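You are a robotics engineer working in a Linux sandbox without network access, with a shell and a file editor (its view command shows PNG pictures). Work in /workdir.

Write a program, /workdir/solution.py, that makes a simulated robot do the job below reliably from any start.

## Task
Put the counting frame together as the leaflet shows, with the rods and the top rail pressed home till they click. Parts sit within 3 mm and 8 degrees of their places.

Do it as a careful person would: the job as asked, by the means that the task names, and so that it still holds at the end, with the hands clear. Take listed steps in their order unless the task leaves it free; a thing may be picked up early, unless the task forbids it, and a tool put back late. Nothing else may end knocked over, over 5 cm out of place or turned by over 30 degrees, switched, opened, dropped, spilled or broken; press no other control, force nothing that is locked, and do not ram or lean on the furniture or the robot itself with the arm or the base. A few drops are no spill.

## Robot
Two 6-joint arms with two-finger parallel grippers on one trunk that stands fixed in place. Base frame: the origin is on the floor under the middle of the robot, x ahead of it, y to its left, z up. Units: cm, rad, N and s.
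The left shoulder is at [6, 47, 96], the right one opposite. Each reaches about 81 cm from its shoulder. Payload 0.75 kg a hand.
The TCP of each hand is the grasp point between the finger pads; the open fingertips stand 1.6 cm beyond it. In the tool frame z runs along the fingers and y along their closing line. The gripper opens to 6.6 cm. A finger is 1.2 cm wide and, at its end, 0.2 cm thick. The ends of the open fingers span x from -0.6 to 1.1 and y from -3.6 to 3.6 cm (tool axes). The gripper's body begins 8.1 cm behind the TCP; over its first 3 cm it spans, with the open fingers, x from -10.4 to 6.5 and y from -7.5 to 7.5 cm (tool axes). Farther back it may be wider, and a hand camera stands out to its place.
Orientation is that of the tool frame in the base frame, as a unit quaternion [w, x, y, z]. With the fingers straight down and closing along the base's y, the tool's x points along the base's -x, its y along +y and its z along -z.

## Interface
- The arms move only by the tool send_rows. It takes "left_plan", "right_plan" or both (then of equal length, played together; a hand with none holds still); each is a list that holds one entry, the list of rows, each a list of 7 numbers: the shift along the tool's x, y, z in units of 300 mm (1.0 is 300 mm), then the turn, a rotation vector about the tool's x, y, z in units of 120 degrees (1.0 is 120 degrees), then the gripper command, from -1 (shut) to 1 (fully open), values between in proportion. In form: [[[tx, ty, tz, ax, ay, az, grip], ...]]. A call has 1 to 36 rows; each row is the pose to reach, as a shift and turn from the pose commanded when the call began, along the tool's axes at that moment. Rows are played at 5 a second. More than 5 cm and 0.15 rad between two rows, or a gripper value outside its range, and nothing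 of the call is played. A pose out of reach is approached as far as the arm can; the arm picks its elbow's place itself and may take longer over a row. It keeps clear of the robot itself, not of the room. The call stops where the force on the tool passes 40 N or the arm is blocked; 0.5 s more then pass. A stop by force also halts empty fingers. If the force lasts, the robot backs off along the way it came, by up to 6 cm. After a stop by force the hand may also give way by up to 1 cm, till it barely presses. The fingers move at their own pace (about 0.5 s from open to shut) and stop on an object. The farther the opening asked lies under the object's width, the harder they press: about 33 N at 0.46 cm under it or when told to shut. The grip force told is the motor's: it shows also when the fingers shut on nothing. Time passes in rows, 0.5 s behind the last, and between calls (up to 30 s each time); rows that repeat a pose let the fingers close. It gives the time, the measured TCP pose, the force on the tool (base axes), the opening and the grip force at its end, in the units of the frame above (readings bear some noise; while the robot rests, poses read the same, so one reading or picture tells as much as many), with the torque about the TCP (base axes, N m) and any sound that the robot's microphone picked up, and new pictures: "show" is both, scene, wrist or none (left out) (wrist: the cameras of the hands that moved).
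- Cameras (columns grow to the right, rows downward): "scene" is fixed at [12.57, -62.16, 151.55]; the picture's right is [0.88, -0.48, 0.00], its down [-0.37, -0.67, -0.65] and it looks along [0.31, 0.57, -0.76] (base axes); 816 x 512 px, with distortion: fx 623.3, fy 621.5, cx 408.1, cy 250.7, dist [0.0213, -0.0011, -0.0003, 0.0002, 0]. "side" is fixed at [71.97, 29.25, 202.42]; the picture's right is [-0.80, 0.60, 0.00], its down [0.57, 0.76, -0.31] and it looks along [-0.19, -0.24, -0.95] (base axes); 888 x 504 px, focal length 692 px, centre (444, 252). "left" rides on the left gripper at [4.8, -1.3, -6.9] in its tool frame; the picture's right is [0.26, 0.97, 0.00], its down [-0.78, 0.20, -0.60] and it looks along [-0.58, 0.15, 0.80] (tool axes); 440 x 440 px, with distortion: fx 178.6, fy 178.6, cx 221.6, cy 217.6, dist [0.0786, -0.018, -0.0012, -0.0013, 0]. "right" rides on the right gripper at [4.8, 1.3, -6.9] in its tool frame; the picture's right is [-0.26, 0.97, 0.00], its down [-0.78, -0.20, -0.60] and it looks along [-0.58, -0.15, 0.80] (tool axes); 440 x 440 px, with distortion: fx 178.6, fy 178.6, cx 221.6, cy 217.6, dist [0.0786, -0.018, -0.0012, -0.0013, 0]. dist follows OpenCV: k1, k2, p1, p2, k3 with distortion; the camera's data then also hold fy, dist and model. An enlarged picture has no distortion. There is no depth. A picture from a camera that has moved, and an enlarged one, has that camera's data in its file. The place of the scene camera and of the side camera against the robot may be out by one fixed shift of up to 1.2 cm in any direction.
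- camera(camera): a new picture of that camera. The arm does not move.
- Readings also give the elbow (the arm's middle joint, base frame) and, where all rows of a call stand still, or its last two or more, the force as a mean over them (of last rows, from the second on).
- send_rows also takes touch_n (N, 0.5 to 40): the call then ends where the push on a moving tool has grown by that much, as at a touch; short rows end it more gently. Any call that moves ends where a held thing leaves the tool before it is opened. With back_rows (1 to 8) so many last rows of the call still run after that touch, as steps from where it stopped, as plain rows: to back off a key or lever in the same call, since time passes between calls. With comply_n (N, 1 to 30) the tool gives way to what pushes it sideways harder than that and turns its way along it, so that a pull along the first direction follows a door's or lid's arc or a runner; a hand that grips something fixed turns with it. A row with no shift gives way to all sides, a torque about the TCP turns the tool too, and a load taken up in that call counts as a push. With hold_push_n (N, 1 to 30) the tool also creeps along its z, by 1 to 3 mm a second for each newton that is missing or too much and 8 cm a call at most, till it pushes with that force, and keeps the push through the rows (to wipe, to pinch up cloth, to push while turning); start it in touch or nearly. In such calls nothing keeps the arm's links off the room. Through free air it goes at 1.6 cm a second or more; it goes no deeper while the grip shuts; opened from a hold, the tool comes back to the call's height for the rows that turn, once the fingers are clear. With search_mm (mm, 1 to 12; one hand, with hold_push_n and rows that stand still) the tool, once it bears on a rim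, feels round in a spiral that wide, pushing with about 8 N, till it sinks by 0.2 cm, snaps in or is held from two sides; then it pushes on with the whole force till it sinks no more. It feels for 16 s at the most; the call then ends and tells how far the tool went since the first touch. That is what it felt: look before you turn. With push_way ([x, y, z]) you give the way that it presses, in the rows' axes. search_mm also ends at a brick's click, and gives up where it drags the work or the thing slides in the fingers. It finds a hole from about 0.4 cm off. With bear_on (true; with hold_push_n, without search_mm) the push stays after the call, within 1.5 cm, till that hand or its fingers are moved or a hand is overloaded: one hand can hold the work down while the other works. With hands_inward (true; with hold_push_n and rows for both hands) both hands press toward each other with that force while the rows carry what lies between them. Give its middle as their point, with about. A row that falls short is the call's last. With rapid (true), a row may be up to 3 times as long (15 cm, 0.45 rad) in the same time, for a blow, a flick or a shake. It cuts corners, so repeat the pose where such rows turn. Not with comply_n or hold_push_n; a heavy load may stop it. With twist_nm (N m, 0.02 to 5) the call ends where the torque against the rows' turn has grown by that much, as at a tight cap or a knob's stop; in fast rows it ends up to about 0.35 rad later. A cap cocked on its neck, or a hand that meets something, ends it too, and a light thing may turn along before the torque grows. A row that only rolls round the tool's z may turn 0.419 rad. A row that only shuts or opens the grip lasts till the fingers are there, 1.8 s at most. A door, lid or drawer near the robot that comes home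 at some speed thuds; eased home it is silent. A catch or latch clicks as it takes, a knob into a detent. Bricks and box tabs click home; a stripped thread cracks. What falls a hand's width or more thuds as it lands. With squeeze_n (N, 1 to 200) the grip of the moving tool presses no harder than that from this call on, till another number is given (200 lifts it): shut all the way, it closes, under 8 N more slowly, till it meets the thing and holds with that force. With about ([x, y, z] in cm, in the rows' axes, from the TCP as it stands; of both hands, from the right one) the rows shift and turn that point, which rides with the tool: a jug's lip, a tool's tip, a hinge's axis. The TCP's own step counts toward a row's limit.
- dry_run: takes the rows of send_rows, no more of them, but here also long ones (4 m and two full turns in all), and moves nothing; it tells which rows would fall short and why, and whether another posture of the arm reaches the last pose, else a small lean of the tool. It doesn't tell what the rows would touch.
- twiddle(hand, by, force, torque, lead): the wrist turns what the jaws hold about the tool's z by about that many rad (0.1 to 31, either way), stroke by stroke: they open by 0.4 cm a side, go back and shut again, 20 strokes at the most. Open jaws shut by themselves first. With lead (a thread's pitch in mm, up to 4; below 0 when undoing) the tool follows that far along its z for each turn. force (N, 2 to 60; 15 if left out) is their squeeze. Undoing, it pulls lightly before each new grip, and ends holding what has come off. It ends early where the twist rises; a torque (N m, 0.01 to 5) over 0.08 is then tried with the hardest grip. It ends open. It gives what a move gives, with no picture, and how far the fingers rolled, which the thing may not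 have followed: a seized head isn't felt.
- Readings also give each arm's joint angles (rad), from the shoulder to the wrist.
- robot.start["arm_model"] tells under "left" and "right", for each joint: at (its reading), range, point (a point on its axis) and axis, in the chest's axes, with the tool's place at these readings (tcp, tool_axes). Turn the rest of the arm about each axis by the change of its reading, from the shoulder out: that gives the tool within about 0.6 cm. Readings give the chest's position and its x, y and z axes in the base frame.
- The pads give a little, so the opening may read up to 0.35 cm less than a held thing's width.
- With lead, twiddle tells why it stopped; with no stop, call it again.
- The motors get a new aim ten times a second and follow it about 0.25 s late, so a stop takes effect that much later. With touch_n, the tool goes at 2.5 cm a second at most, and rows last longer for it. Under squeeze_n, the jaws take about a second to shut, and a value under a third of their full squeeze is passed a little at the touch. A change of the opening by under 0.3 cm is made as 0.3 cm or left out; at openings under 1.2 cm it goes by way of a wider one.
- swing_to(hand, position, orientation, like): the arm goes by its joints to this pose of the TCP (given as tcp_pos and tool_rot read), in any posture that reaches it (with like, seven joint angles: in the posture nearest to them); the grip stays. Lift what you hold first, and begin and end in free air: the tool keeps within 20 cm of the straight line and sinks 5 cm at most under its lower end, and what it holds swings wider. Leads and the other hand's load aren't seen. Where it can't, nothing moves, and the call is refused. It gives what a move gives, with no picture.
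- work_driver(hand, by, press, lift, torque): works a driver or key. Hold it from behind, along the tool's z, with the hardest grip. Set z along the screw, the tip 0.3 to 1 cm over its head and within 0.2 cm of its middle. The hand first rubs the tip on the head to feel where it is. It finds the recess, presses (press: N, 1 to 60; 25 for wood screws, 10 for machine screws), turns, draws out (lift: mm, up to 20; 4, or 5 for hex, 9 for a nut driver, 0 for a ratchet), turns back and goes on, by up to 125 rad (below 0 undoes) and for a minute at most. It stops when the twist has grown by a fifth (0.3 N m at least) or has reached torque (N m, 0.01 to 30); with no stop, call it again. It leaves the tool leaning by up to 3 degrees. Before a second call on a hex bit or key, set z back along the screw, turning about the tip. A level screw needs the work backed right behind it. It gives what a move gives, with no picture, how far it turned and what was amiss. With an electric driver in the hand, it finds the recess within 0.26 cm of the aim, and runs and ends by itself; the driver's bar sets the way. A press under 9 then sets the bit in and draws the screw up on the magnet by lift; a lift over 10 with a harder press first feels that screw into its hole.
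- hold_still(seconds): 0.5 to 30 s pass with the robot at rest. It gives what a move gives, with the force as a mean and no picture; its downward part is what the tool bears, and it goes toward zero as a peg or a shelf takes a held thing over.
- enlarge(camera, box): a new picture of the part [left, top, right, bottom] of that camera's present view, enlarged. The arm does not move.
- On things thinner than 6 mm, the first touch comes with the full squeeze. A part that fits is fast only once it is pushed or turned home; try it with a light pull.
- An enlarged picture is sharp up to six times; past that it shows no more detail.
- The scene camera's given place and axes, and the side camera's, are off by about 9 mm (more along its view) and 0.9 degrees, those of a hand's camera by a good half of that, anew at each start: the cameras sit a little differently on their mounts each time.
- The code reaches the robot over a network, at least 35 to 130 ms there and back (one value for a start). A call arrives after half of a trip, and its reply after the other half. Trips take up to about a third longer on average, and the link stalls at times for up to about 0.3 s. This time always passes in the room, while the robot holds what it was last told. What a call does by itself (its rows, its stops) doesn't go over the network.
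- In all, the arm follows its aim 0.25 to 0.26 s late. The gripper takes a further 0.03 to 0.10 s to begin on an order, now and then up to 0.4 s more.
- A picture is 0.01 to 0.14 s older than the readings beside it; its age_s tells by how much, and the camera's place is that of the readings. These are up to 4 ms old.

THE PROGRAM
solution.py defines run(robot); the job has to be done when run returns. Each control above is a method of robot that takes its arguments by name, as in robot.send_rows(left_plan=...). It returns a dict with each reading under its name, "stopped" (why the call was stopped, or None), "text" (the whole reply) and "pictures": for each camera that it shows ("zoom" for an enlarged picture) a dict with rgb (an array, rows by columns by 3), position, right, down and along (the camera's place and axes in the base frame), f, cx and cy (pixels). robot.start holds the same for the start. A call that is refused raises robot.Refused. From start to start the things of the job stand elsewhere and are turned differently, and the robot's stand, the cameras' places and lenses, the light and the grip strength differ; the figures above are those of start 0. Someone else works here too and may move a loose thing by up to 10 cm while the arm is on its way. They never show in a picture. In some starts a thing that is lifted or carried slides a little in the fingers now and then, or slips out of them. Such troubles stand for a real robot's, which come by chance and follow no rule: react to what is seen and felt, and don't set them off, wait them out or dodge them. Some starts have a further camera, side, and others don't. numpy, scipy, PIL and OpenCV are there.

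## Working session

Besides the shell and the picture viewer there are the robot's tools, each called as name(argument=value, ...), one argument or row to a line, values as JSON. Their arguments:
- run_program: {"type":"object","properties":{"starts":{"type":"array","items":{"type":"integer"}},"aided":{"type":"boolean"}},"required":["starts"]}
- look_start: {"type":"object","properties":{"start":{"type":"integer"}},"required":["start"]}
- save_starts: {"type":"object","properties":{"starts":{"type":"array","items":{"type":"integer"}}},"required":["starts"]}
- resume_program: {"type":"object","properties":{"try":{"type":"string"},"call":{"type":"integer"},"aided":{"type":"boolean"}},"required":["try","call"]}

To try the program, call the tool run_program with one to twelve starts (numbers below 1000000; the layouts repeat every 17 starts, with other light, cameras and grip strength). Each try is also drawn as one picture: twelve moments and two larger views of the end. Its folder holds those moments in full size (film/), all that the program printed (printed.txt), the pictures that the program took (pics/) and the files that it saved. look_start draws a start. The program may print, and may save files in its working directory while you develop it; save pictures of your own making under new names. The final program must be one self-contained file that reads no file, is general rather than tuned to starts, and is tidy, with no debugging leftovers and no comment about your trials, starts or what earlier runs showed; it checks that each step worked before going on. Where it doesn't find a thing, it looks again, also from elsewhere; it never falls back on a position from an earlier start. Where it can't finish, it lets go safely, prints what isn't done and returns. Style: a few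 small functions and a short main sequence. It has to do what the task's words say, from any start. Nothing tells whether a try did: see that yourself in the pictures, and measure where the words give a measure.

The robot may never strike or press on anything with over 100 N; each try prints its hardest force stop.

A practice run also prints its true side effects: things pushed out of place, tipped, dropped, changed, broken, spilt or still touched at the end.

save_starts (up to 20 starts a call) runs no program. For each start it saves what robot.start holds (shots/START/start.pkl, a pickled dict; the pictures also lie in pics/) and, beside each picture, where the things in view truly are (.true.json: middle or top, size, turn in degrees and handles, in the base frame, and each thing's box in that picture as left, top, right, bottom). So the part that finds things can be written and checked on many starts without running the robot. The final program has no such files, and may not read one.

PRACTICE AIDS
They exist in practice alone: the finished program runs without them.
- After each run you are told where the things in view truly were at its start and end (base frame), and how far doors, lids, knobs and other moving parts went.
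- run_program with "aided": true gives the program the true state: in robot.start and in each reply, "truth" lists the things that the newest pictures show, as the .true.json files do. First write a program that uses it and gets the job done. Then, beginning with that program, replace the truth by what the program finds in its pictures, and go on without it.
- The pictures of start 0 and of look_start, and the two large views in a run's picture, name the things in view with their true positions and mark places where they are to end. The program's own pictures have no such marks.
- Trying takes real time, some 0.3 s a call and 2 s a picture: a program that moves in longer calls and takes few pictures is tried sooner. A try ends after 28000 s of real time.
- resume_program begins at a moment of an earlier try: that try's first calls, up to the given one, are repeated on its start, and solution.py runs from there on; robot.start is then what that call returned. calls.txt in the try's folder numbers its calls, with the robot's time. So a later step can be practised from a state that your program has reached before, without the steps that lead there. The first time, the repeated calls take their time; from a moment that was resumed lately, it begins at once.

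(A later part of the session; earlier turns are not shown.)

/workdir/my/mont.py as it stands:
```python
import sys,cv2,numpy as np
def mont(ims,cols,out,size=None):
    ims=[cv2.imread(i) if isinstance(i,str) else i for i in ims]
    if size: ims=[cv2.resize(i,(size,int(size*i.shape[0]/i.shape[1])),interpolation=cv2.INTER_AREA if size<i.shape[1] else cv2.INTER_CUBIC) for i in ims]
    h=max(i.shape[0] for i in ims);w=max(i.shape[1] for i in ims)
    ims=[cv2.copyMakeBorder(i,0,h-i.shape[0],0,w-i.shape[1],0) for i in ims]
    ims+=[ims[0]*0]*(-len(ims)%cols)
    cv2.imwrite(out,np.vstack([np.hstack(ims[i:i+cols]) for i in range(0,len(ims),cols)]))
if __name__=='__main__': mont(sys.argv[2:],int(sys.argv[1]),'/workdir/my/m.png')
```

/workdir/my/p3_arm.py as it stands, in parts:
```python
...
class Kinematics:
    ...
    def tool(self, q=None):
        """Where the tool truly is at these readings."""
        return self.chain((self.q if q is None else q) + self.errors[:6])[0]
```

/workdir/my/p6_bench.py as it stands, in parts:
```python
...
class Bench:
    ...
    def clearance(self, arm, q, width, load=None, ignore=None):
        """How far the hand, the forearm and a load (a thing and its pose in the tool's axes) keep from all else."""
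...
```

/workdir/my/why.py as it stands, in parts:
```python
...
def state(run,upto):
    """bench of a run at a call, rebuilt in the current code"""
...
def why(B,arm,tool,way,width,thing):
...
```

```bash
cd /workdir/my; cat p7_plan.py p8_job.py
```

```text
# ---------------------------------------------------------------- choosing a grasp

def hold(point, finger, pitch, roll=0):
    """The tool's pose in a part's axes that puts a point of the fingers on a point of the part."""
    return facing(point, 0, pitch, roll) @ pose(-np.array(finger))


CORNER, PAD = (0.83, 0, 1.6), (0.3, 0, 0.6)
BAR_HOLDS = [hold((-x, 0, 0.12), CORNER, pitch) for x, pitch in ((5.3, 42), (5.3, 35), (5.3, 50), (6.6, 45), (6.6, 52), (4, 25), (2, 10))]
HOLDS = {"bead": [hold((0.25, 0, 0.15 - BEAD / 2), CORNER, pitch) for pitch in (35, 40, 45, 30, 50, 54, 20, 8)],
         "rod": [hold((0, 0, height), PAD, pitch) for height, pitch in ((10.5, 40), (9.3, 45), (12, 35), (8.3, 50), (12.5, 30))],
         "beam": BAR_HOLDS, "rail": BAR_HOLDS}
# With these the hand leans aside, to draw a bar away from what stands beside it.
LEANING = [pose([0, 0, 0.12 + 2.3 * abs(lean)], [lean, 0, 0]) @ hold((-3, 0, 0), CORNER, pitch)
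           for lean in (0.2, -0.2, 0.28, -0.28) for pitch in (20, 4)]
# Per part: how far from its middle and how high the shut fingers bear on it, and with which point, pitch and roll.
PRESSES = {"rod": (0, ROD, [((0.3, -0.7 * side, 0.2), pitch, 90 * side) for side in (1, -1) for pitch in (64, 57)]),
           "beam": (PITCH / 2, 1.2, [(CORNER, pitch) for pitch in (45, 55, 35)]),
           "rail": (0, 1.9, [(CORNER, pitch) for pitch in (40, 50, 30)])}
WIDTH = {"bead": 3.6, "rod": 0.8, "beam": 2.6, "rail": 2.6}
GAPE, SLACK = 1.6, 0.6

# The ways to a part and to where it meets its hole or pegs, as (up, back) from the grasp.
TO_PART = {"bead": [(4, 1), (0, 0)], "rod": [(1, 4), (0, 0), (4, 0)], "beam": [(4, 0), (0, 0)], "rail": [(4, 0), (0, 0)]}
TO_PLACE = {"bead": [(2.65, 0), (-1.35, 0)], "rod": [(2.8, 0.6), (-1.2, 0), (-0.2, 3)],
            "beam": [(1.85, 0), (-5.65, 0), (-2.65, 0)], "rail": [(3.1, 0), (-0.9, 0)]}


def spun(frame, degrees):
    return frame @ pose(turn=UP * np.radians(degrees))


def ease(bench, arm, tool, way, width, thing):
    """How well an arm can follow a way to a tool pose: the clearance, less a little for awkward postures."""
    targets = [withdrawn(tool, *stop) for stop in way]
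    if max(map(arm.stretch, targets)) > REACH:
        return -np.inf
    postures = [arm.posture(targets[0])]
    for target in targets[1:]:
        postures.append(arm.solve(target, postures[-1]) if arm.allows(postures[-1]) else None)
    if not all(map(arm.allows, postures)):
        return -np.inf
    bend, leeway, spare = min(q[4] for q in postures), min(map(arm.leeway, postures)), REACH - max(map(arm.stretch, targets))
    room = min(1.0, *(bench.clearance(arm, q, width, ignore=thing) for q in postures))
    return room - np.maximum(0, [0.3 - bend, 0.14 - leeway, 3 - spare, 1.2 - spare]) @ [4, 8, 0.1, 0.7]


def best_spin(bench, arm, thing, frame, grasp, way, width):
    """The turn of a part's frame about its own axis, among those that look alike, that suits the arm best."""
    outward = unit((frame[:3, 3] - arm.pivots[1]) * [1, 1, 0])
    frames = [spun(frame, spin) for spin in range(0, 360, 180 if width and thing.name in BARS else 8)]
    best = -np.inf, None
    for cost, frame in sorted(((0.2 * (1 - frame[:3, 0] @ outward), frame) for frame in frames), key=lambda pair: pair[0]):
        if best[0] < 0.95 - cost:
            best = max(best, (ease(bench, arm, frame @ grasp, way, width, thing) - cost, frame), key=lambda pair: pair[0])
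    return best


def plan(bench, things, place, way, more=()):
    """The room, and the part, arm, hold and frames at both ends, of the best way to take one of the things to a place."""
    name, best = things[0].name, (-np.inf, None)
    for (rank, grasp), arm in product(enumerate([*HOLDS[name], *more]), sorted(bench.arms, key=lambda arm: arm is not bench.active)):
        cost = 0.03 * min(rank, 7 + rank / 8) + 0.05 * (arm is not bench.active)
        if best[0] > 0.7 - cost:
            continue
        there, end = best_spin(bench, arm, things[0], place, grasp, way, WIDTH[name] + SLACK)
        for thing in sorted(things, key=lambda thing: norm(thing.place - arm.pivots[1])):
            if max(best[0], -0.3) < min(there, 0.7) - cost:
                here, start = best_spin(bench, arm, thing, thing.pose, grasp, TO_PART[name], WIDTH[name] + GAPE)
                best = max(best, (min(here, there) - cost, (thing, arm, grasp, start, end)), key=lambda pair: pair[0])
    return best


def free_spots(bench, name, leaving=()):
    """Frames for a part on the bare table, with room all round, the nearest to the middle of the robot first."""
    room = np.minimum(bench.scenery.room + 1.5, depth_in(~footprints([t for t in bench.things if t.place[2] < bench.table + 3 and t not in leaving])))
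    size = SHAPES[name][1][0].corners.max(0)
    room = cv2.erode(room, np.ones((1, 1 + 2 * int((size[0] - size[1]) / CELL))))
    cells = peaks(np.minimum(room, size[1] + 3.5) - 0.08 * norm(GRID - [40, -4], axis=2) + 10 * (room > size[1] + 1.5), 5, 13)
    return [pose([*GRID[cell], bench.table + (name == "bead") * BEAD / 2], UP * np.pi / 2) for cell in cells[:8]]


def plan_relay(bench, things, place, least):
    """A way to put one of the things on a spot from where it can go on to its place with more than the least room."""
    name, best = things[0].name, (least, None)
    for spot in free_spots(bench, name, things if len(things) == 1 else ()):
        before, things[0].pose = things[0].pose, spot
        onward = plan(bench, things[:1], place, TO_PLACE[name])[0]
        things[0].pose = before
        if onward > best[0]:
            room, choice = plan(bench, things, spot, TO_PART[name], LEANING * (name in BARS))
            best = max(best, (min(room, onward), choice), key=lambda pair: pair[0])
        if best[0] > 0.5:
            break
    return best[1]


def plan_press(bench, thing):
    """The arm, its pose in the part's axes and its point with which to bear on a part; a tilted bar's high end is chosen."""
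    aside, height, ways = PRESSES[thing.name]
    tilt = (inverse(bench.stand.pose) @ thing.pose)[2, 0] * (thing.name in BARS)
    top, options = levelled(thing.pose @ pose([np.copysign(6 if abs(tilt) > 0.03 else aside, tilt), 0, height])), []
    for (rank, way), arm in product(enumerate(ways), bench.arms):
        grasp = hold((0, 0, 0), *way)
        score, frame = best_spin(bench, arm, thing, top, grasp, [(3, 0), (0, 0)], 0)
        options.append((score - 0.1 * rank - 0.2 * (arm is not bench.active), arm, frame, grasp, way[0]))
    score, arm, frame, grasp, finger = max(options, key=lambda option: option[0])
    note("plan press", score, arm.side, frame[:2, 0], finger)  # dev
    if score < -0.2:
        raise Missed("the %s's top is out of reach" % thing.name)
    return arm, inverse(thing.pose) @ frame @ grasp, finger


# ---------------------------------------------------------------- handling the parts

FAINT = 0.12
SLIDES = sorted((pose([x, 0, z], [0, turn, 0]) for x, z, turn in product((0, -0.3, 0.3, -0.7, 0.7), (0, -0.3, 0.3, -0.7, 0.7), (0, -0.15, 0.15))),
                key=lambda slide: norm(twist(slide) * [1, 1, 1, 1, 3, 1]))


def raised(frame, height):
    return frame @ pose(UP * height)


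def sight(bench, thing, view):
    """Corrects the pose of a thing, and of all that rides on it, from a view."""
    group, before = bench.group(thing), thing.pose
    if view.arm.held:
        view.arm.held.pose = view.tool @ view.arm.in_hand
    if thing is bench.stand:
        move(group, levelled(before))
    turn = {"bead": 0, "rod": (0.02, 0.02, 0), "stand": (0.008, 0.008, 0.02)}.get(thing.name, (0, 0, 0.02))
    match = locate(group, [view], (0.3, 0.3, 0.1), turn, bench.things, (16, 8, 4, 2, 2), ample=FAINT)
    note("sight", thing.name, round(match, 2), thing.place - before[:3, 3], *[thing.pose[:2, 2] * 100] * (thing.name == "stand"), view=view)  # dev
    if match < 0.45:
        move(group, before)
        raise Missed("the %s isn't where it was" % thing.name)


def holds(arm):
    return -0.6 < arm.width - WIDTH[arm.held.name] < (0.6 if arm.held.name in BARS else 0.15)


def sight_held(bench, arm, view):
    """Corrects the pose of the held part in the hand."""
    thing = arm.held
    if not holds(arm):
        raise Missed("the %s has slipped" % thing.name)
    thing.pose = view.tool @ arm.in_hand
    if thing.name in ("bead", "rail"):
        view = arm.look_closely(view, thing.points)
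    pads, glossy = view.tool @ pose(PAD), thing.name == "rail"
    starts = [pads @ slide @ inverse(pose(PAD)) @ arm.in_hand for slide in SLIDES if not (glossy and slide[0, 2])]
    match = search(thing, view, starts, (0.2, 0.05, 0.2), (0.02, 0.01 if glossy else 0.08, 0.02), bench.things, (20, 14, 10, 5, 3, 2), pads,
                   0.35 if view.enlarged else FAINT)
    note("held", thing.name, round(match, 2), twist(inverse(pads) @ thing.pose @ inverse(arm.in_hand) @ pose(PAD)), arm.width, view=view)  # dev
    if match < 0.42:
        raise Missed("the %s has shifted in the fingers" % thing.name)
    if thing.name == "rod":  # The picture tells the direction of its tip, but not the distance.
        ray, shift = unit(thing.place - view.eye), thing.place - starts[0][:3, 3]
        thing.pose = pose(shift - ray * (shift @ ray)) @ starts[0]
    arm.in_hand = inverse(view.tool) @ thing.pose


def let_go(arm, up, back):
    arm.grip(min(max(arm.width, WIDTH[arm.held.name]) + SLACK, 6.6))
    arm.held = None
    arm.slide(withdrawn(arm.tool(), up, back))


def lift(bench, arm, start, holder):
    """Lifts the held part upright; a holder that comes along with it is set down again."""
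    for height in (0.2, 4):
        arm.slide(raised(start, height) @ inverse(arm.in_hand), 1.0)
    view = arm.look()
    try:
        if holder:
            sight(bench, holder, view)
    except Missed:
        arm.slide(start @ inverse(arm.in_hand), 0.5)
        let_go(arm, 1, 4)
        raise
    sight_held(bench, arm, view)


def pick(bench, thing, arm, grasp, frame):
    """Takes a part, turned like this frame, with this hold and lifts it clear."""
    way, holder, thing.pose = TO_PART[thing.name], thing.base, frame
    arm.grip(WIDTH[thing.name] + GAPE)
    bench.travel(arm, arm.posture(withdrawn(thing.pose @ grasp, *way[0])))
    sight(bench, holder or thing, arm.look())
    arm.come_down(withdrawn(thing.pose @ grasp, *np.multiply(way[0], 0.5)), [0, 0, 1], 0.25)
    sight(bench, thing, arm.look())
    arm.slide(thing.pose @ grasp, 0.6)
    note("at grasp", twist(inverse(thing.pose @ grasp) @ arm.tool()))  # dev
    arm.grip(0)
    miss = twist(inverse(arm.tool()) @ thing.pose @ grasp) * [1, 0, 1, 0, 1, 0]
    arm.held, arm.in_hand, thing.base = thing, pose(miss[:3], miss[3:]) @ inverse(grasp), None
    if not holds(arm):
        let_go(arm, *way[0])
        raise Missed("the %s isn't between the fingers" % thing.name)
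    lift(bench, arm, levelled(thing.pose), holder)


def set_down(bench, arm, frame):
    """Puts the held part on the table."""
    bench.travel(arm, arm.posture(withdrawn(frame @ inverse(arm.in_hand), 4, 1)))
    arm.come_down(raised(frame, 0.05) @ inverse(arm.in_hand), arm.in_hand[:3, 3], 1)
    arm.held.pose = frame
    let_go(arm, 4, 1)


def put_aside(bench, arm):
    """Lays the held part on a free spot of the table."""
    thing = arm.held
    rest = pose([-7.5, 0, 0.7], [0, np.radians(75), 0]) if thing.name == "rod" else pose(UP * 0.5)
    options = (best_spin(bench, arm, thing, spot, rest @ inverse(arm.in_hand), [(4, 1), (0, 0)], WIDTH[thing.name] + SLACK)
               for spot in free_spots(bench, "beam" if thing.name == "rod" else thing.name, [thing]))
    room, spot = max(options, key=lambda pair: min(pair[0], 0.5), default=(-np.inf, None))
    if room < -0.4:
        raise Missed("there is no room to put the %s down" % thing.name)
    set_down(bench, arm, spot @ rest)


def fetch(bench, name, colour, place):
    """Picks up a part for a place; one that no hand can take there directly is first moved to a better spot."""
    things = bench.loose(name, colour)
    if not things:
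        raise Missed("no %s %s can be found" % (colour or "loose", name))
    room, choice = plan(bench, things, place, TO_PLACE[name])
    note("PLAN", name, colour, room)  # dev
    if room < 0.4 and name != "rod" and (relay := plan_relay(bench, things, place, room + 0.2)):
        note("RELAY", relay[0].place, relay[1].side, relay[4][:3, 3])  # dev
        pick(bench, *relay[:4])
        set_down(bench, relay[1], relay[4])
        room, choice = plan(bench, things, place, TO_PLACE[name])
    if room < -0.55:
        raise Missed("no %s is in reach" % name)
    note("  with", choice[1].side, room, choice[0].place, "pitch", round(np.degrees(np.arccos(-choice[2][2, 2]))), "az", *[round(np.degrees(np.arctan2(f[1, 0], f[0, 0]))) for f in choice[3:]])  # dev
    pick(bench, *choice[:4])


def carry(bench, arm, mouth):
    """Carries the held part to above a pose in the stand; gives that pose, turned as suits the hold."""
    name = arm.held.name
    room, end = best_spin(bench, arm, arm.held, bench.stand.pose @ mouth, inverse(arm.in_hand), TO_PLACE[name], WIDTH[name] + SLACK)
    note("carry", room)  # dev
    if room < -0.4:
        raise Missed("the %s can't be put in place as it is held" % name)
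    bench.travel(arm, arm.posture(withdrawn(end @ inverse(arm.in_hand), *TO_PLACE[name][0])))
    return inverse(bench.stand.pose) @ end


def line_up(bench, arm, mouth, way):
    """Brings the held part to just short of a pose in the stand, as the hand's camera sees them."""
    for height, within in ((0.9, 0.6), (0.4, 0.1)):
        view = arm.look()
        sight_held(bench, arm, view)
        sight(bench, bench.stand, view)
        frame = bench.stand.pose @ mouth @ pose(way * height)
        arm.come_down(frame @ inverse(arm.in_hand), arm.in_hand[:3, 3], within, frame[:3, :3] @ way)


def lower(bench, arm, frame, push=0):
    """Lowers the held part to a pose in the stand, with a push if it drags; gives by how much it stays above."""
    target, trim = bench.stand.pose @ frame, arm.trim
    arm.slide(target @ inverse(arm.in_hand), 0.3)
    note("lowered", arm.held.name, frame[2, 3], twist(inverse(target) @ arm.tool() @ arm.in_hand), arm.force)  # dev
    if push and 0.25 < (inverse(target) @ arm.tool() @ arm.in_hand)[2, 3] < 0.55:
        for arm.trim in (trim + push * arm.give(arm.in_hand[:3, 3]), trim):
            arm.follow([arm.goal] * 2)
            note("  pushed", twist(inverse(target) @ arm.tool() @ arm.in_hand), arm.force)  # dev
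    return (inverse(target) @ arm.tool() @ arm.in_hand)[2, 3]


def engage(bench, arm, mouth):
    """Starts the held part on its pegs, or in its hole along the line of sight; gives the aim that worked."""
    name, eye = arm.held.name, (inverse(arm.in_hand) @ arm.mount)[:3, 3]
    way = eye / eye[2] if name == "rod" else UP
    for offset in ((0, 0), (-0.17, 0), (0.17, 0), (0, 0.17), (0, -0.17), (-0.3, 0)):
        aim = mouth @ pose([*offset, 0])
        line_up(bench, arm, aim, way)
        if name == "rod":
            entered = lower(bench, arm, aim @ pose(-0.4 * way)) < 0.75 and lower(bench, arm, raised(aim, -1.2)) < 0.55
        else:
            entered = lower(bench, arm, raised(aim, -0.6), 4 if name in BARS else 6) < 0.28
        if entered:
            return aim
        note("BLOCKED", offset)  # dev
        arm.slide(withdrawn(arm.tool(), 2.5, 0))
    raise Missed("the %s doesn't go on" % name)


def press(arm, point, aside):
    """Bears down on a point that rides with the tool, draws it aside and presses ever harder, till something clicks."""
    trim, clicks, target = arm.trim, arm.clicks, arm.tool(arm.goal)
    for force in (3, *range(6, 60, 4)):
        arm.trim = trim + force * arm.give(point)
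        arm.slide(pose(aside * (force > 3)) @ target, 0.2)
        miss = apply(arm.tool(), point) - apply(arm.tool(arm.goal), point)
        note("press", force, miss, twist(arm.tool() @ inverse(arm.tool(arm.goal)))[3:] * 100, arm.force)  # dev
        if arm.clicks > clicks or norm(arm.force) > 34 or norm(miss) > 1.2:
            break
    arm.trim = trim
    arm.follow([arm.goal] * 2)


def press_home(bench, thing):
    """Presses a part down with the shut fingers; a rod that leans in its hole is drawn upright by its top."""
    arm, grasp, finger = plan_press(bench, thing)
    before, lean = bench.stand.pose, np.zeros(3)
    arm.grip(0)
    bench.travel(arm, arm.posture(withdrawn(thing.pose @ grasp, 3, 0)))
    view = arm.look()
    sight(bench, bench.stand, view)
    if thing.name == "rod":
        sight(bench, thing, view)
        lean = (apply(thing.pose, UP * ROD) - apply(bench.stand.pose @ thing.seat, UP * ROD)) * [1, 1, 0]
        note("LEAN", lean)  # dev
    arm.come_down(withdrawn(thing.pose @ grasp, 0.5, 0), finger, 0.12)
    arm.slide(withdrawn(thing.pose @ grasp, -0.1, 0), 0.3)
    press(arm, finger, -unit(lean) * min(norm(lean), 0.6))
    arm.slide(withdrawn(arm.tool(arm.goal), 3, 0))
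    move(bench.group(bench.stand), before)


# Per part: how it may sit off its seat, as first guesses and as the play round them in height and in tilt.
ASKEW = {"rod": ([pose(turn=(0, lean, 0)) for lean in (0, 0.035, -0.035)], 0.1, (0.02, 0.02, 0)), "bead": ([pose()], 0.2, 0),
         "beam": ([pose(UP * 0.8 * k) for k in range(7)], 0.4, (0, 0.05, 0)), "rail": ([pose()], 0.4, (0, 0.05, 0))}


def look_for(bench, name, colour, seat):
    """Looks at a seat from in front and then from the sides; gives the part if it is there, though perhaps askew."""
    arm, stand, thing = bench.active, bench.stand, part(name, bench.stand.pose @ seat, colour)
    bench.things = [other for other in bench.things if other.seat is not seat] + [thing]
    thing.seat, (guesses, play, tilt) = seat, ASKEW[name]
    for azimuth in np.array([12, -15, 35, -40]) * (1 if arm.side == "right" else -1):
        goal = arm.posture(withdrawn(facing(apply(stand.pose @ seat, thing.solids[0].middle), azimuth, 39), 9.5, 10))
        if not arm.allows(goal) or bench.clearance(arm, goal, 6.6) < 1:
            continue
        bench.travel(arm, goal)
        arm.grip(6.6)
        view = arm.look()
        sight(bench, stand, view)
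        starts = [stand.pose @ seat @ guess for guess in guesses]
        match = search(thing, view, starts, (0.05, 0.05, play), tilt, bench.things, (max(4, 20 * play), 4, 2, 2), None, FAINT)
        note("INSPECT", name, match, twist(inverse(stand.pose @ seat) @ thing.pose) * [1, 1, 1, 100, 100, 1], view=view)  # dev
        if match > 0.55 and (name in BARS or norm(thing.place - starts[0][:3, 3]) < 0.45):
            thing.base = stand
            return thing
    bench.things.remove(thing)
    return None
```

```bash
cd /workdir/my; cat p9_main.py p2_vision.py; cat rec.py replay.py why.py build.py
```

```text
# ---------------------------------------------------------------- the job

# Per part: the height in the stand at which it meets its hole or pegs, how far below it is led on, and the way back.
FITTING = {"rod": (BASE, [], (1, 3)), "bead": (SOCKET + ROD + BEAD / 2, [1.35], (4, 0)),
           "beam": (PIN, [1.6, 2.6, 3.6, 4.6, 5.65], (7, 0)), "rail": (PIN, [0.9], (4, 0))}


def steps():
    """The leaflet's steps: each part with its colour and its seat in the stand."""
    def row(name, height, colours=(None,) * 3):
        return [(name, colour, pose([k * PITCH, 0, height])) for k, colour in zip((1, 0, -1), colours)]

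    layers = [("yellow",) * 3] * 3 + [("yellow", "green", "yellow")]
    return [*row("rod", SOCKET), *(step for k, colours in enumerate(layers) for step in row("bead", BASE + BEAD * (k + 0.5), colours)),
            ("beam", None, pose(UP * SHOULDER)), *row("bead", SHOULDER + 1.2 + BEAD / 2, ("red",) * 3), ("rail", None, pose(UP * CROWN))]


def put_on(bench, name, colour, seat):
    """Fetches a part, unless a hand has it already, and leaves it on the stand."""
    meet, depths, way_back = FITTING[name]
    mouth = pose([*seat[:2, 3], meet])
    if not bench.active.held:
        fetch(bench, name, colour, bench.stand.pose @ mouth)
    arm, thing = bench.active, bench.active.held
    mouth = engage(bench, arm, carry(bench, arm, mouth))
    for depth in depths:
        if lower(bench, arm, raised(mouth, -depth)) > 0.35:
            break
    let_go(arm, *way_back)
    bench.things.remove(thing)


def see_home(bench, name, colour, seat, clicks):
    """Sees that a part is in its place; it is pressed till it clicks or, if it has no click, till it lies on its seat."""
    for _ in range(5):
        thing = look_for(bench, name, colour, seat)
        if not thing:
            raise Missed("the %s isn't in its place" % name)
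        ends = apply(inverse(bench.stand.pose @ seat) @ thing.pose, [[-SPAN, 0, 0], [SPAN, 0, 0]])
        if bench.clicks > clicks if name in ("rod", "rail") else name == "bead" or ends[:, 2].max() < 0.28:
            thing.pose = bench.stand.pose @ seat
            return
        press_home(bench, thing)
    raise Missed("the %s doesn't go home" % name)


def back_off(bench, keep):
    """Takes the working hand up out of trouble; it keeps its part only if told to and if it still holds it well."""
    arm = bench.active
    ways = [withdrawn(arm.tool(), *way) for way in ((7, 0), (5, 1), (3, 4), (2, 8))]
    ways = [way for way in ways if arm.stretch(way) < REACH]
    if ways and arm.tool()[2, 3] < bench.table + 22:
        arm.slide(ways[0])
    if arm.held and arm.width < 0.3:
        bench.things.remove(arm.held)
        arm.held = None
    if arm.held and not (keep and holds(arm)):
        put_aside(bench, arm)


def do_step(bench, name, colour, seat):
    """Puts a part in its place and sees that it is there; after a mishap it looks round and tries again."""
    clicks = bench.clicks
    for attempt in range(TRIES):
        try:
            if attempt or not bench.scenery:
                back_off(bench, keep=attempt % 2)
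                bench.survey()
            if not attempt or bench.active.held or not look_for(bench, name, colour, seat):
                put_on(bench, name, colour, seat)
            see_home(bench, name, colour, seat, clicks)
            return True
        except (Missed, bench.active.robot.Refused) as trouble:
            print("Trying again:", trouble)
            note("MISSED", trouble)  # dev
    return False


TRIES = 5


def run(robot):
    bench, todo = Bench(robot), steps()
    todo = [s for i, s in enumerate(todo) if i in globals().get("ONLY", range(99))]  # dev
    while todo and do_step(bench, *todo[0]):
        todo.pop(0)
    if todo:
        print("Not done:", ", ".join("%s %s" % (colour, name) if colour else name for name, colour, _ in todo))
    try:
        back_off(bench, keep=False)
        bench.park()
    except (Missed, robot.Refused) as trouble:
        print("The hand stays where it is:", trouble)


# ---------------------------------------------------------------- seeing

# Bounds of log(red / green), log(green / blue) and log brightness, against the table's grey.
COLOURS = {"yellow": ((0.12, 0.40, -0.8), (0.70, 3.0, 1.0)), "red": ((0.55, -0.2, -1.6), (3.0, 0.9, 0.6)),
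           "green": ((-3.0, 0.05, -1.6), (-0.22, 0.9, 0.5)), "wood": ((0.06, 0.24, -0.9), (0.50, 1.1, 1.0)),
           "brown": ((0.11, -0.05, -3.0), (0.85, 0.48, 0.1)), "white": ((-0.08, -0.06, 0.22), (0.08, 0.2, 1.5)),
           "black": ((-0.15, -0.15, -4.0), (0.15, 0.15, -0.6))}


def likeness(rgb, colour, shade=0.0):
    """How well pixels match a colour, from 0 to 1, even where they are so much darker."""
    log = np.log(rgb + 0.03)
    traits = np.stack([log[..., 0] - log[..., 1], log[..., 1] - log[..., 2], log[..., :2].mean(-1)], -1)
    low, high = COLOURS[colour]
    return np.clip(0.5 + np.minimum(traits - low + UP * shade, high - traits) / (0.08, 0.12, 0.2), 0, 1).prod(-1)


def camera_pose(picture):
    axes = np.c_[picture["right"], picture["down"], picture["along"]]
    return pose(picture["position"], Rotation.from_matrix(axes).as_matrix())


class View:
    """A picture of a hand's camera, with the arm's posture."""

    def __init__(self, picture, arm, enlarged=False):
        self.enlarged = enlarged
        self.arm, self.q = arm, arm.joints(camera_pose(picture) @ inverse(arm.mount), arm.q)
        self.rgb = cv2.GaussianBlur(picture["rgb"].astype(np.float32), (0, 0), 0.7)
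        self.focal = np.array([picture["f"], picture.get("fy", picture["f"])])
        self.centre = np.array([picture["cx"], picture["cy"]]) - 0.5
        self.dist = np.array(picture.get("dist", np.zeros(5)))
        solids = hand_solids(round(arm.width, 1))
        self.tips, self.fingers = Thing("tips", "black", solids[:2]), Thing("fingers", "black", solids[2:4])
        self.update()

    def update(self):
        self.tool = self.tips.pose = self.fingers.pose = self.arm.tool(self.q)
        self.pose = self.tool @ self.arm.mount @ pose(self.arm.errors[6:9], self.arm.errors[9:])
        self.eye, self.back = self.pose[:3, 3], inverse(self.pose)

    def pixels(self, points):
        local = apply(self.back, points)
        flat = np.clip(local[..., :2] / np.maximum(local[..., 2:], 1e-3), -1.5, 1.5)
        k1, k2, p1, p2, k3 = self.dist
        r2 = (flat * flat).sum(-1, keepdims=True)
        grow = 1 + r2 * (k1 + r2 * (k2 + r2 * k3)) + 2 * flat @ [[p2], [p1]]
        return (flat * grow + r2 * [p2, p1]) * self.focal + self.centre

    def shows(self, points, others=(), own=None):
        """Which points lie in the picture, clear of the fingers and of other things."""
        pixels = self.pixels(points)
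        seen = ((pixels > 3) & (pixels < np.array(self.rgb.shape[1::-1]) - 4)).all(-1)
        for other in (self.tips, self.fingers, *others):
            if other is not own and seen.any():
                seen[seen] = ~other.hides(self.eye, points[seen], 0.1)
        return seen

    def colours(self, pixels):
        return cv2.remap(self.rgb, pixels.astype(np.float32), None, cv2.INTER_CUBIC,
                         borderMode=cv2.BORDER_REPLICATE).clip(0) / self.arm.white


class Trace:
    """A thing's outline in a view, and the picture's edges on short lines across it."""

    def __init__(self, view, thing, reach, others):
        self.view, self.thing = view, thing
        points, tangents, outs, border = thing.outline(apply(inverse(thing.pose), view.eye), view.enlarged)
        world = apply(thing.pose, points)
        seen = view.shows(world, others, thing)
        if len(thing.solids) > 1 and seen.any():
            seen[seen] = ~thing.hides(view.eye, world[seen] + 0.05 * unit(view.eye - world[seen]), -0.005)
        self.points, self.count = points[seen], seen.sum()
        if not self.count:
            return
        self.pixels = self.project(self.points)
        along = self.project(self.points + 0.05 * tangents[seen]) - self.pixels
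        self.weights, along = norm(along, axis=1) / norm(along, axis=1).mean(), unit(along)
        across = along[:, ::-1] * [1, -1]
        outward = self.project(self.points + 0.05 * outs[seen]) - self.pixels
        self.across = across * np.sign((across * outward).sum(1))[:, None]
        steps = np.arange(-reach - 2, reach + 2.1, 0.5)
        lines = self.pixels[:, None] + self.across[:, None] * steps[:, None]
        rgb = sum(view.colours(lines + side * along[:, None]) for side in (-1, 0, 1)) / 3
        slope = norm(rgb[:, 4:-2] - rgb[:, 2:-4], axis=2)
        before, here, after = slope[:, :-2], slope[:, 1:-1], slope[:, 2:]
        contrast = here / (0.3 + rgb[:, 4:-4].mean(2))
        inner = likeness(rgb[:, :-8], thing.colour, 1.5 * (thing is view.arm.held))
        outer = likeness(rgb[:, 8:], thing.colour)
        fitting = np.where(border[seen, None], (0.1 + 0.9 * inner) * (1 - 0.7 * outer), 0.1 + 0.4 * inner * outer)
        fitting = 0.7 + 0.3 * fitting if view.enlarged else fitting
        self.scores = ((here > before) & (here >= after)) * fitting * contrast ** 2 / (contrast ** 2 + 0.01)
        self.offsets = steps[4:-4] + np.clip(0.25 * (after - before) / (2 * here - before - after + 1e-9), -0.3, 0.3)

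    def project(self, points):
        return self.view.pixels(apply(self.thing.pose, points))

    def moved(self):
        return ((self.project(self.points) - self.pixels) * self.across).sum(1)

    def matches(self):
        """How well each outline point lies on an edge, from 0 to 1."""
        return np.where(abs(self.offsets - self.moved()[:, None]) < 1.2, self.scores, 0).max(1)


def fit(pairs, arrange, count, others=(), reaches=(10, 5, 2.5, 2)):
    """Finds the unknowns, in units of their spread, with which arrange lays the things' outlines on the edges."""
    unknowns, traces = np.zeros(count), []
    for reach in reaches:
        arrange(unknowns)
        traces = [Trace(view, thing, reach, others) for view, thing in pairs]
        traces = [trace for trace in traces if trace.count]
        if not traces:
            break
        slopes = []
        for nudge in np.eye(count) * 1e-3:
            arrange(unknowns + nudge)
            slopes.append(np.concatenate([trace.moved() for trace in traces]) * 1e3)
        slopes, step = np.array(slopes), np.zeros(count)
        offsets, scores, weights = (np.concatenate([getattr(t, key) for t in traces]) for key in ("offsets", "scores", "weights"))
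        for blur in np.geomspace(reach * 0.6, reach * 0.25, 10):
            votes = scores * np.exp(-0.5 * ((offsets - (step @ slopes)[:, None]) / blur) ** 2)
            weighted = slopes * weights / (votes.sum(1) + 0.15) / max(1.0, blur) ** 2
            step = np.linalg.solve((weighted * votes.sum(1)) @ slopes.T + np.eye(count),
                                   weighted @ (votes * offsets).sum(1) - unknowns)
        unknowns += step
    arrange(unknowns)
    return traces


def locate(group, views, shift, turn, others=(), reaches=(10, 5, 2.5, 2), pivot=None, ample=1.0):
    """Fits things as one body, free by so many cm and rad about a pivot's axes.

    Gives the share of the first one's outline that lies on edges; an edge counts fully from the ample score on.
    """
    guesses, pivot = [thing.pose for thing in group], group[0].pose if pivot is None else pivot
    spread = np.concatenate([np.broadcast_to(shift, 3), np.broadcast_to(turn, 3)])

    def arrange(unknowns):
        motion = pivot @ pose(*np.split(unknowns * spread, 2)) @ inverse(pivot)
        for thing, guess in zip(group, guesses):
            thing.pose = motion @ guess

    traces = fit(list(product(views, group)), arrange, 6, others, reaches)
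    locate.traces = traces  # dev
    own = [trace for trace in traces if trace.thing is group[0]]
    return sum(np.minimum(trace.matches() / ample, 1) @ trace.weights for trace in own) / (8 + sum(trace.count for trace in own))


def search(thing, view, starts, *freedom):
    """Fits a thing from one first guess after another till it matches well enough; gives the best match."""
    best = -1.0, thing.pose
    for tried, thing.pose in enumerate(starts):
        best = max(best, (locate([thing], [view], *freedom), thing.pose), key=lambda pair: pair[0])
        if best[0] > 0.8 - 0.02 * min(tried, 10):
            break
    match, thing.pose = best
    locate([thing], [view], 0, 0, freedom[2], (2,))  # dev
    return match


import pickle as _pk, traceback as _tb, time as _time, os as _os
_LOG = open("log.txt", "w"); _N = [0]; _CAL = {}
_survey = Bench.survey
def _s(b):
    _survey(b); _CAL or _CAL.update(err={a.side: a.errors for a in b.arms}, white={a.side: a.white for a in b.arms}, table=b.table, things=[(t.name, t.colour, t.pose) for t in b.things])
    note("survey", len(b.things), b.table, b.stand.place)
Bench.survey = _s
def note(*a, view=None):
    if view is not None:
        _N[0] += 1
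        im = view.rgb.clip(0, 255).astype("u1")[..., ::-1]; S = 880 / im.shape[1]
        im = cv2.resize(im, None, fx=S, fy=S, interpolation=cv2.INTER_CUBIC)
        for t in getattr(locate, "traces", []):
            if t.view is view:
                for p, o in zip(t.project(t.points), t.matches() > 0.08):
                    cv2.circle(im, tuple(int(v) for v in ((p + .5) * S - .5) * 8), 9, (0, 255, 0) if o else (255, 0, 255), -1, cv2.LINE_AA, 3)
        _os.makedirs("v", exist_ok=True); cv2.imwrite("v/%03d.jpg" % _N[0], im[::-1, ::-1]); a += ("v%d" % _N[0],)
    print("[%d]" % len(REC.log), *[round(float(x), 2) if isinstance(x, float) else x for x in a], file=_LOG, flush=True)
class _Rec:
    def __init__(s, robot):
        s._r, s.start, s.Refused, s.log, s.old = robot, robot.start, robot.Refused, [], []
        if globals().get("RESUME"):
            L = _pk.load(open(RESUME[0], "rb")); s.start, s.old = L["start"], L["log"][:RESUME[1]]
    def __getattr__(s, name):
        def call(**kw):
            if len(s.log) < len(s.old):
                n, k, r = s.old[len(s.log)]; s.log.append((n, k, r))
                assert n == name, ("diverged", len(s.log), n, name)
                if isinstance(r, str): raise s.Refused(r)
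                return {**r, "pictures": {c: {**p, "rgb": cv2.imdecode(p["rgb"], 1)} for c, p in r.get("pictures", {}).items()}}
            try:
                r = getattr(s._r, name)(**kw)
            except s.Refused as e:
                s.log.append((name, kw, str(e))); note("REFUSED", name, str(e)[:300]); raise
            k = dict(r)
            if "pictures" in k:
                k["pictures"] = {c: {**p, "rgb": cv2.imencode(".png", p["rgb"])[1]} for c, p in r["pictures"].items()}
            s.log.append((name, kw, k))
            if "truth" in r and name in ("camera", "enlarge"):
                T = r["truth"]; T = T["things"] if isinstance(T, dict) else T
                for t in T:
                    if "stand" in str(t.get("name")) and name == "camera" and _N[1:] != [str(t["centre"])]: _N[1:] = [str(t["centre"])]; note("TRUE stand", t["centre"], t["tilt"])
            if r.get("stopped"): note("STOP", r["stopped"][:130])
            for l in r["text"].split("\n"):
                if any(w in l for w in ("heard", "reach", "short")): note("TEXT", l[:200])
            return r
        return call
_run = run
def run(robot):
    np.set_printoptions(precision=2, suppress=True, linewidth=200)
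    globals()["REC"] = rec = _Rec(robot)
    try:
        _run(rec)
    except Exception:
        print(_tb.format_exc()[-700:]); note(_tb.format_exc())
    finally:
        _pk.dump(dict(start=rec.start, log=rec.log, cal=_CAL), open("rec.pkl", "wb"))
"""python replay.py run : replays the run's own solution.py offline; load(run, hook) gives its namespace."""
import sys,os,pickle,glob,tempfile,cv2
class Done(BaseException): pass
def load(run,patch=lambda ns:None,upto=None):
    d=glob.glob('/workdir/runs/'+run)[0];L=pickle.load(open(d+'/rec.pkl','rb'));src=open(d+'/solution.py').read()
    src=src[:src.index('import pickle as _pk')];ns={'note':lambda *a,**k:None};exec(compile(src,'sol','exec'),ns)
    class R:
        class Refused(Exception): pass
        start=L['start'];i=0
        def __getattr__(s,name):
            def call(**kw):
                if s.i>=(upto or len(L['log'])): raise Done('end')
                n,k,r=L['log'][s.i]
                if n!=name: raise Done(f'diverged {s.i}')
                s.i+=1
                if isinstance(r,str): raise s.Refused(r)
                return {**r,'pictures':{c:{**p,'rgb':cv2.imdecode(p['rgb'],1)} for c,p in r.get('pictures',{}).items()}}
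            return call
    ns['R']=r=R();B=ns['Bench'];init=B.__init__
    def keep(b,robot): init(b,robot);ns['B']=b
    B.__init__=keep;patch(ns)
    try: ns['run'](r)
    except Done as e: print('replay:',e)
    return ns
from replay import *
import numpy as np
np.set_printoptions(precision=2,suppress=True,linewidth=200)
def state(run,upto):
    """bench of a run at a call, rebuilt in the current code"""
    f=f'/tmp/state_{run}_{upto}.pkl'
    if not os.path.exists(f):
        ns=load(run,upto=upto);B=ns['B'];T=B.things
        pickle.dump(dict(start=ns['R'].start,arms=[{k:v for k,v in vars(a).items() if k not in('robot','held')} for a in B.arms],active=B.arms.index(B.active),table=B.table,scenery=vars(B.scenery),
          things=[(t.name,t.colour,t.pose,t.seat,T.index(t.base) if t.base in T else None) for t in T]),open(f,'wb'))
    import dev
    S=pickle.load(open(f,'rb'))
    class R: start=S['start']
    B=dev.Bench(R);B.table=S['table'];B.active=B.arms[S['active']];B.scenery=dev.Scenery.__new__(dev.Scenery);vars(B.scenery).update(S['scenery'])
    for a,v in zip(B.arms,S['arms']): vars(a).update(v);a.robot=None
    B.things=[dev.part(n,p,c) for n,c,p,_,_ in S['things']]
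    for t,(_,_,_,s,b) in zip(B.things,S['things']): t.seat,t.base=s,None if b is None else B.things[b]
    return B
def why(B,arm,tool,way,width,thing):
    from dev import withdrawn,Thing,hand_solids,REACH,TRUNK
    out=[]
    for stop in way:
        t=withdrawn(tool,*stop);q=arm.posture(t)
        if not arm.allows(q): out.append('stretch %.1f q=%s'%(arm.stretch(t),q));continue
        h=Thing('h',None,hand_solids(round(width,1)),frame=t);P=h.points
        c={'scenery':B.scenery.distance(P),'table':P[:,2].min()-B.table+.9,'trunk':TRUNK.distance(P).min(),**{f'{x.name}{i}':min(x.distance(P),h.distance(x.points)) for i,x in enumerate(B.things) if x is not thing}}
        k=min(c,key=c.get);out.append('%s %.2f (all %.2f, q5 %.2f)'%(k,c[k],B.clearance(arm,q,width,ignore=thing),q[4]))
    return ' | '.join(out)
import sys,os
D=os.path.dirname(os.path.abspath(__file__))
parts=[f for f in sorted(os.listdir(D)) if f[0]=='p' and f[1].isdigit() and f.endswith('.py')]+sys.argv[1:]
open(D+'/../solution.py','w').write(''.join(open(f'{D}/{f}').read() for f in parts))
```

```bash
cd /workdir/my; python ends.py 023; cat ends.py mv.py; grep -n -B8 -A14 "MISSED" ../runs/023_start16/log.txt | head -60;  grep -n -B8 -A14 "MISSED" ../runs/023_start104/log.txt | head -60
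```

```text
import glob,sys,cv2,numpy as np,re
ds=[d for p in sys.argv[1:] for d in sorted(glob.glob('/workdir/runs/'+p+'*'),key=lambda d:int(re.findall(r'start(\d+)',d)[0]))]
ims=[]
for d in ds:
    f=sorted(glob.glob(d+'/film/*'));im=cv2.imread(f[-1]);h,w=im.shape[:2]
    im=cv2.resize(im[int(h*.12):int(h*.85),int(w*.1):int(w*.7)],(400,304),interpolation=cv2.INTER_AREA);cv2.putText(im,d.split('/')[-1],(4,18),0,.6,(0,0,255),2);ims.append(im)
n=5 if len(ims)>12 else 4
ims+=[ims[0]*0]*(-len(ims)%n)
cv2.imwrite('m.png',np.vstack([np.hstack(ims[i:i+n]) for i in range(0,len(ims),n)]))
import sys,glob
from mont import mont
d=glob.glob('/workdir/runs/'+sys.argv[1])[0];n=sys.argv[2:]
mont([f'{d}/v/{int(i):03d}.jpg' for i in n],2 if len(n) in(2,4) else 3,'/workdir/my/m.png',700 if len(n)<=4 else 520)
33-[32] PLAN rod None 0.89
34-[32]   with right 0.89 [ 55.17 -27.94  73.53] pitch 40 az 0 38
35-[35] sight holder 0.89 [-0.16  0.08 -0.12] v1
36-[36] come_down [ 0.11 -0.    0.17]
37-[37] come_down [-0.03  0.01  0.03]
38-[38] sight rod 0.86 [ 0.04 -0.01  0.05] v2
39-[39] at grasp [0.14 0.17 0.05 0.   0.   0.  ]
40-[43] sight holder 0.17 [ 0.16  0.71 -0.09] v3
41:[46] MISSED the holder isn't where it was
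42-[78]    try stand [54.9  -4.82] 0.51 [54.93 -4.85 72.91]
43-[78] FOUND stand 0.51
44-[78]    try holder [ 54.52 -23.69] 0.43 [ 54.62 -23.37  72.91]
45-[78] FOUND holder 0.43 [ 54.62 -23.37  72.91]
46-[78]    try beam [ 30.3  -20.37] 0.64 [ 30.31 -20.4   72.91]
47-[78] FOUND beam 0.64 [ 30.31 -20.4   72.91]
48-[78]    try rail [39.41 -0.28] 0.6 [39.45 -0.31 72.91]
49-[78] FOUND rail 0.6 [39.45 -0.31 72.91]
50-[78] FOUND beads y0.45 y0.43 g0.58 y0.39 y0.42 r0.57 y0.52 r0.59 y0.47 y0.54 y0.50 y0.55 y0.57 r0.61 y0.63 y0.20 y0.19 y0.06 y0.22 y0.05 y0.05 y0.05 y0.07
51-[78] FOUND rod 0.58
52-[78] FOUND rod 0.61
53-[78] FOUND rod 0.64
54-[78] survey 22 72.91 [54.93 -4.85 72.91]
55-[80] sight stand 0.94 [-0.17  0.03  0.03] [-0.39 -0.04] v4
32-[32] survey 22 73.17 [51.83 -4.81 73.17]
33-[32] PLAN rod None 0.98
34-[32]   with right 0.98 [ 49.72 -29.72  73.83] pitch 40 az -3 57
35-[35] sight holder 0.92 [-0.53 -0.08 -0.17] v1
36-[36] come_down [-0.    0.06  0.04]
37-[37] sight rod 0.7 [0.   0.06 0.03] v2
38-[38] at grasp [-0.2   0.21 -0.06 -0.   -0.   -0.  ]
39-[42] sight holder 0.4 [0.34 0.1  0.05] v3
40:[45] MISSED the holder isn't where it was
41-[77]    try stand [51.83 -4.81] 0.49 [51.86 -4.83 73.17]
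42-[77] FOUND stand 0.49
43-[77]    try holder [ 50.01 -25.63] 0.44 [ 50.65 -25.56  73.17]
44-[77] FOUND holder 0.44 [ 50.65 -25.56  73.17]
45-[77]    try beam [39.07 -2.87] 0.57 [39.11 -2.88 73.17]
46-[77] FOUND beam 0.57 [39.11 -2.88 73.17]
47-[77]    try rail [32.63  3.16] 0.54 [32.64  3.14 73.17]
48-[77] FOUND rail 0.54 [32.64  3.14 73.17]
49-[77] FOUND beads y0.43 y0.35 y0.37 y0.39 r0.54 r0.51 y0.37 y0.43 y0.45 r0.55 y0.45 y0.47 y0.51 y0.50 y0.17 g0.60 y0.06 y0.18 y0.05 y0.08
50-[77] FOUND rod 0.5
51-[77] FOUND rod 0.55
52-[77] FOUND rod 0.58
53-[77] survey 22 73.17 [51.86 -4.83 73.17]
54-[79] sight stand 0.93 [ 0.01  0.19 -0.02] [-0.73  0.02] v4
```

View /workdir/my/m.png

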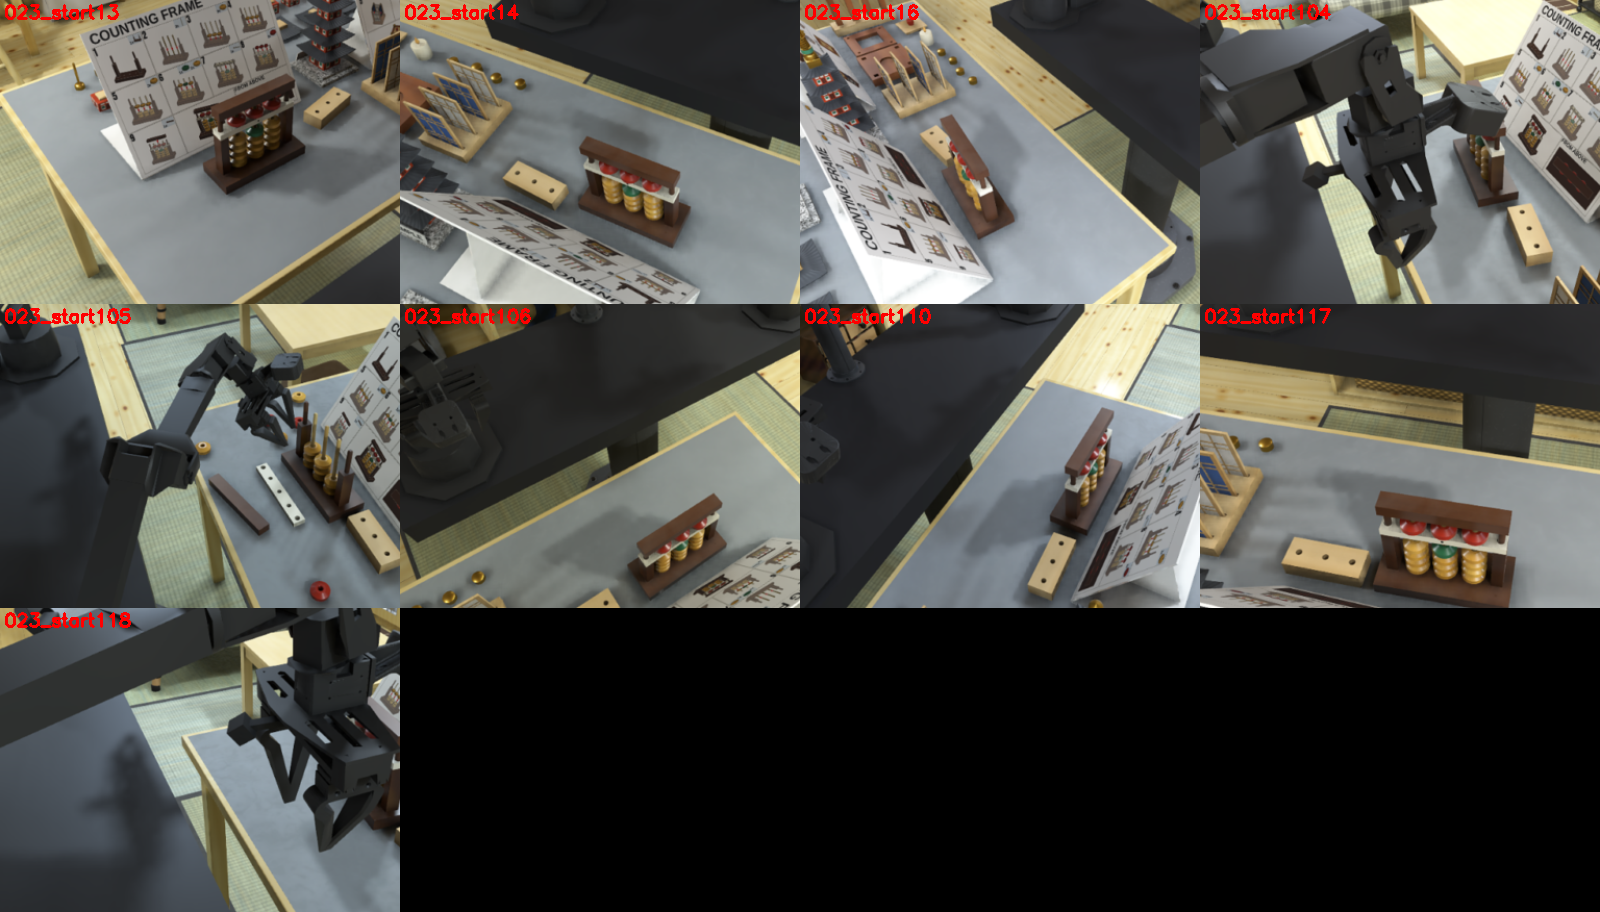

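```bash
cd /workdir/my; python - <<'E'
from mont import mont
mont(['/workdir/runs/023_start16/v/002.jpg','/workdir/runs/023_start16/v/003.jpg','/workdir/runs/023_start104/v/002.jpg','/workdir/runs/023_start104/v/003.jpg'],2,'/workdir/my/m.png',700)
E
cat > t_105.py <<'E'
from why import *
import dev
B=state('023_start105',497)
arm=B.active
print(arm.side,arm.q,arm.width,arm.opening,arm.tool()[:3,3])
print('clear now',B.clearance(arm,arm.q,arm.width))
for stop in dev.STOPS:
    print(stop,why(B,arm,arm.tool(),[stop],arm.width,None))
for t in B.things: print(t.name,t.colour,t.place)
E
python t_105.py
```

```text
Trying again: the bead isn't where it was
Trying again: the right arm has no clear way
Trying again: the right arm has no clear way
Trying again: the right arm has no clear way
Trying again: the right arm has no clear way
Not done: yellow bead, yellow bead, green bead, yellow bead, beam, red bead, red bead, red bead, rail
The hand stays where it is: the right arm has no clear way
right [ 0.953  1.084  0.479 -0.686  1.663  1.622] 5.21 5.2 [49.921 -6.828 89.611]
clear now 3.0
(0, 0) stretch 59.9 q=None
(6, 0) stretch 61.1 q=None
(1, 8) stretch 61.3 q=None
(13, 0) stretch 63.2 q=None
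(8, 8) stretch 62.8 q=None
(20, 3) stretch 66.3 q=None
(16, 14) stretch 66.9 q=None
stand brown [57.405 -9.196 73.13 ]
rod wood [57.078 -5.006 74.121]
rod wood [57.405 -9.194 74.13 ]
rod wood [ 57.732 -13.381  74.14 ]
bead yellow [57.077 -5.001 76.471]
bead yellow [57.404 -9.188 76.48 ]
bead yellow [ 57.731 -13.376  76.49 ]
bead yellow [57.076 -4.997 78.371]
bead yellow [57.403 -9.184 78.38 ]
bead yellow [ 57.731 -13.372  78.39 ]
bead yellow [57.076 -4.993 80.271]
bead yellow [57.403 -9.18  80.28 ]
holder wood [ 59.473 -27.128  73.017]
beam white [47.922 -8.652 73.017]
rail brown [38.775 -7.982 73.017]
bead yellow [37.053 10.412 73.967]
bead yellow [54.839  6.633 73.967]
bead yellow [65.51  18.938 73.967]
bead green [ 61.997 -41.616  73.967]
bead red [ 45.384 -32.451  73.967]
bead red [54.945 13.565 73.967]
bead red [61.375  9.787 73.967]
```

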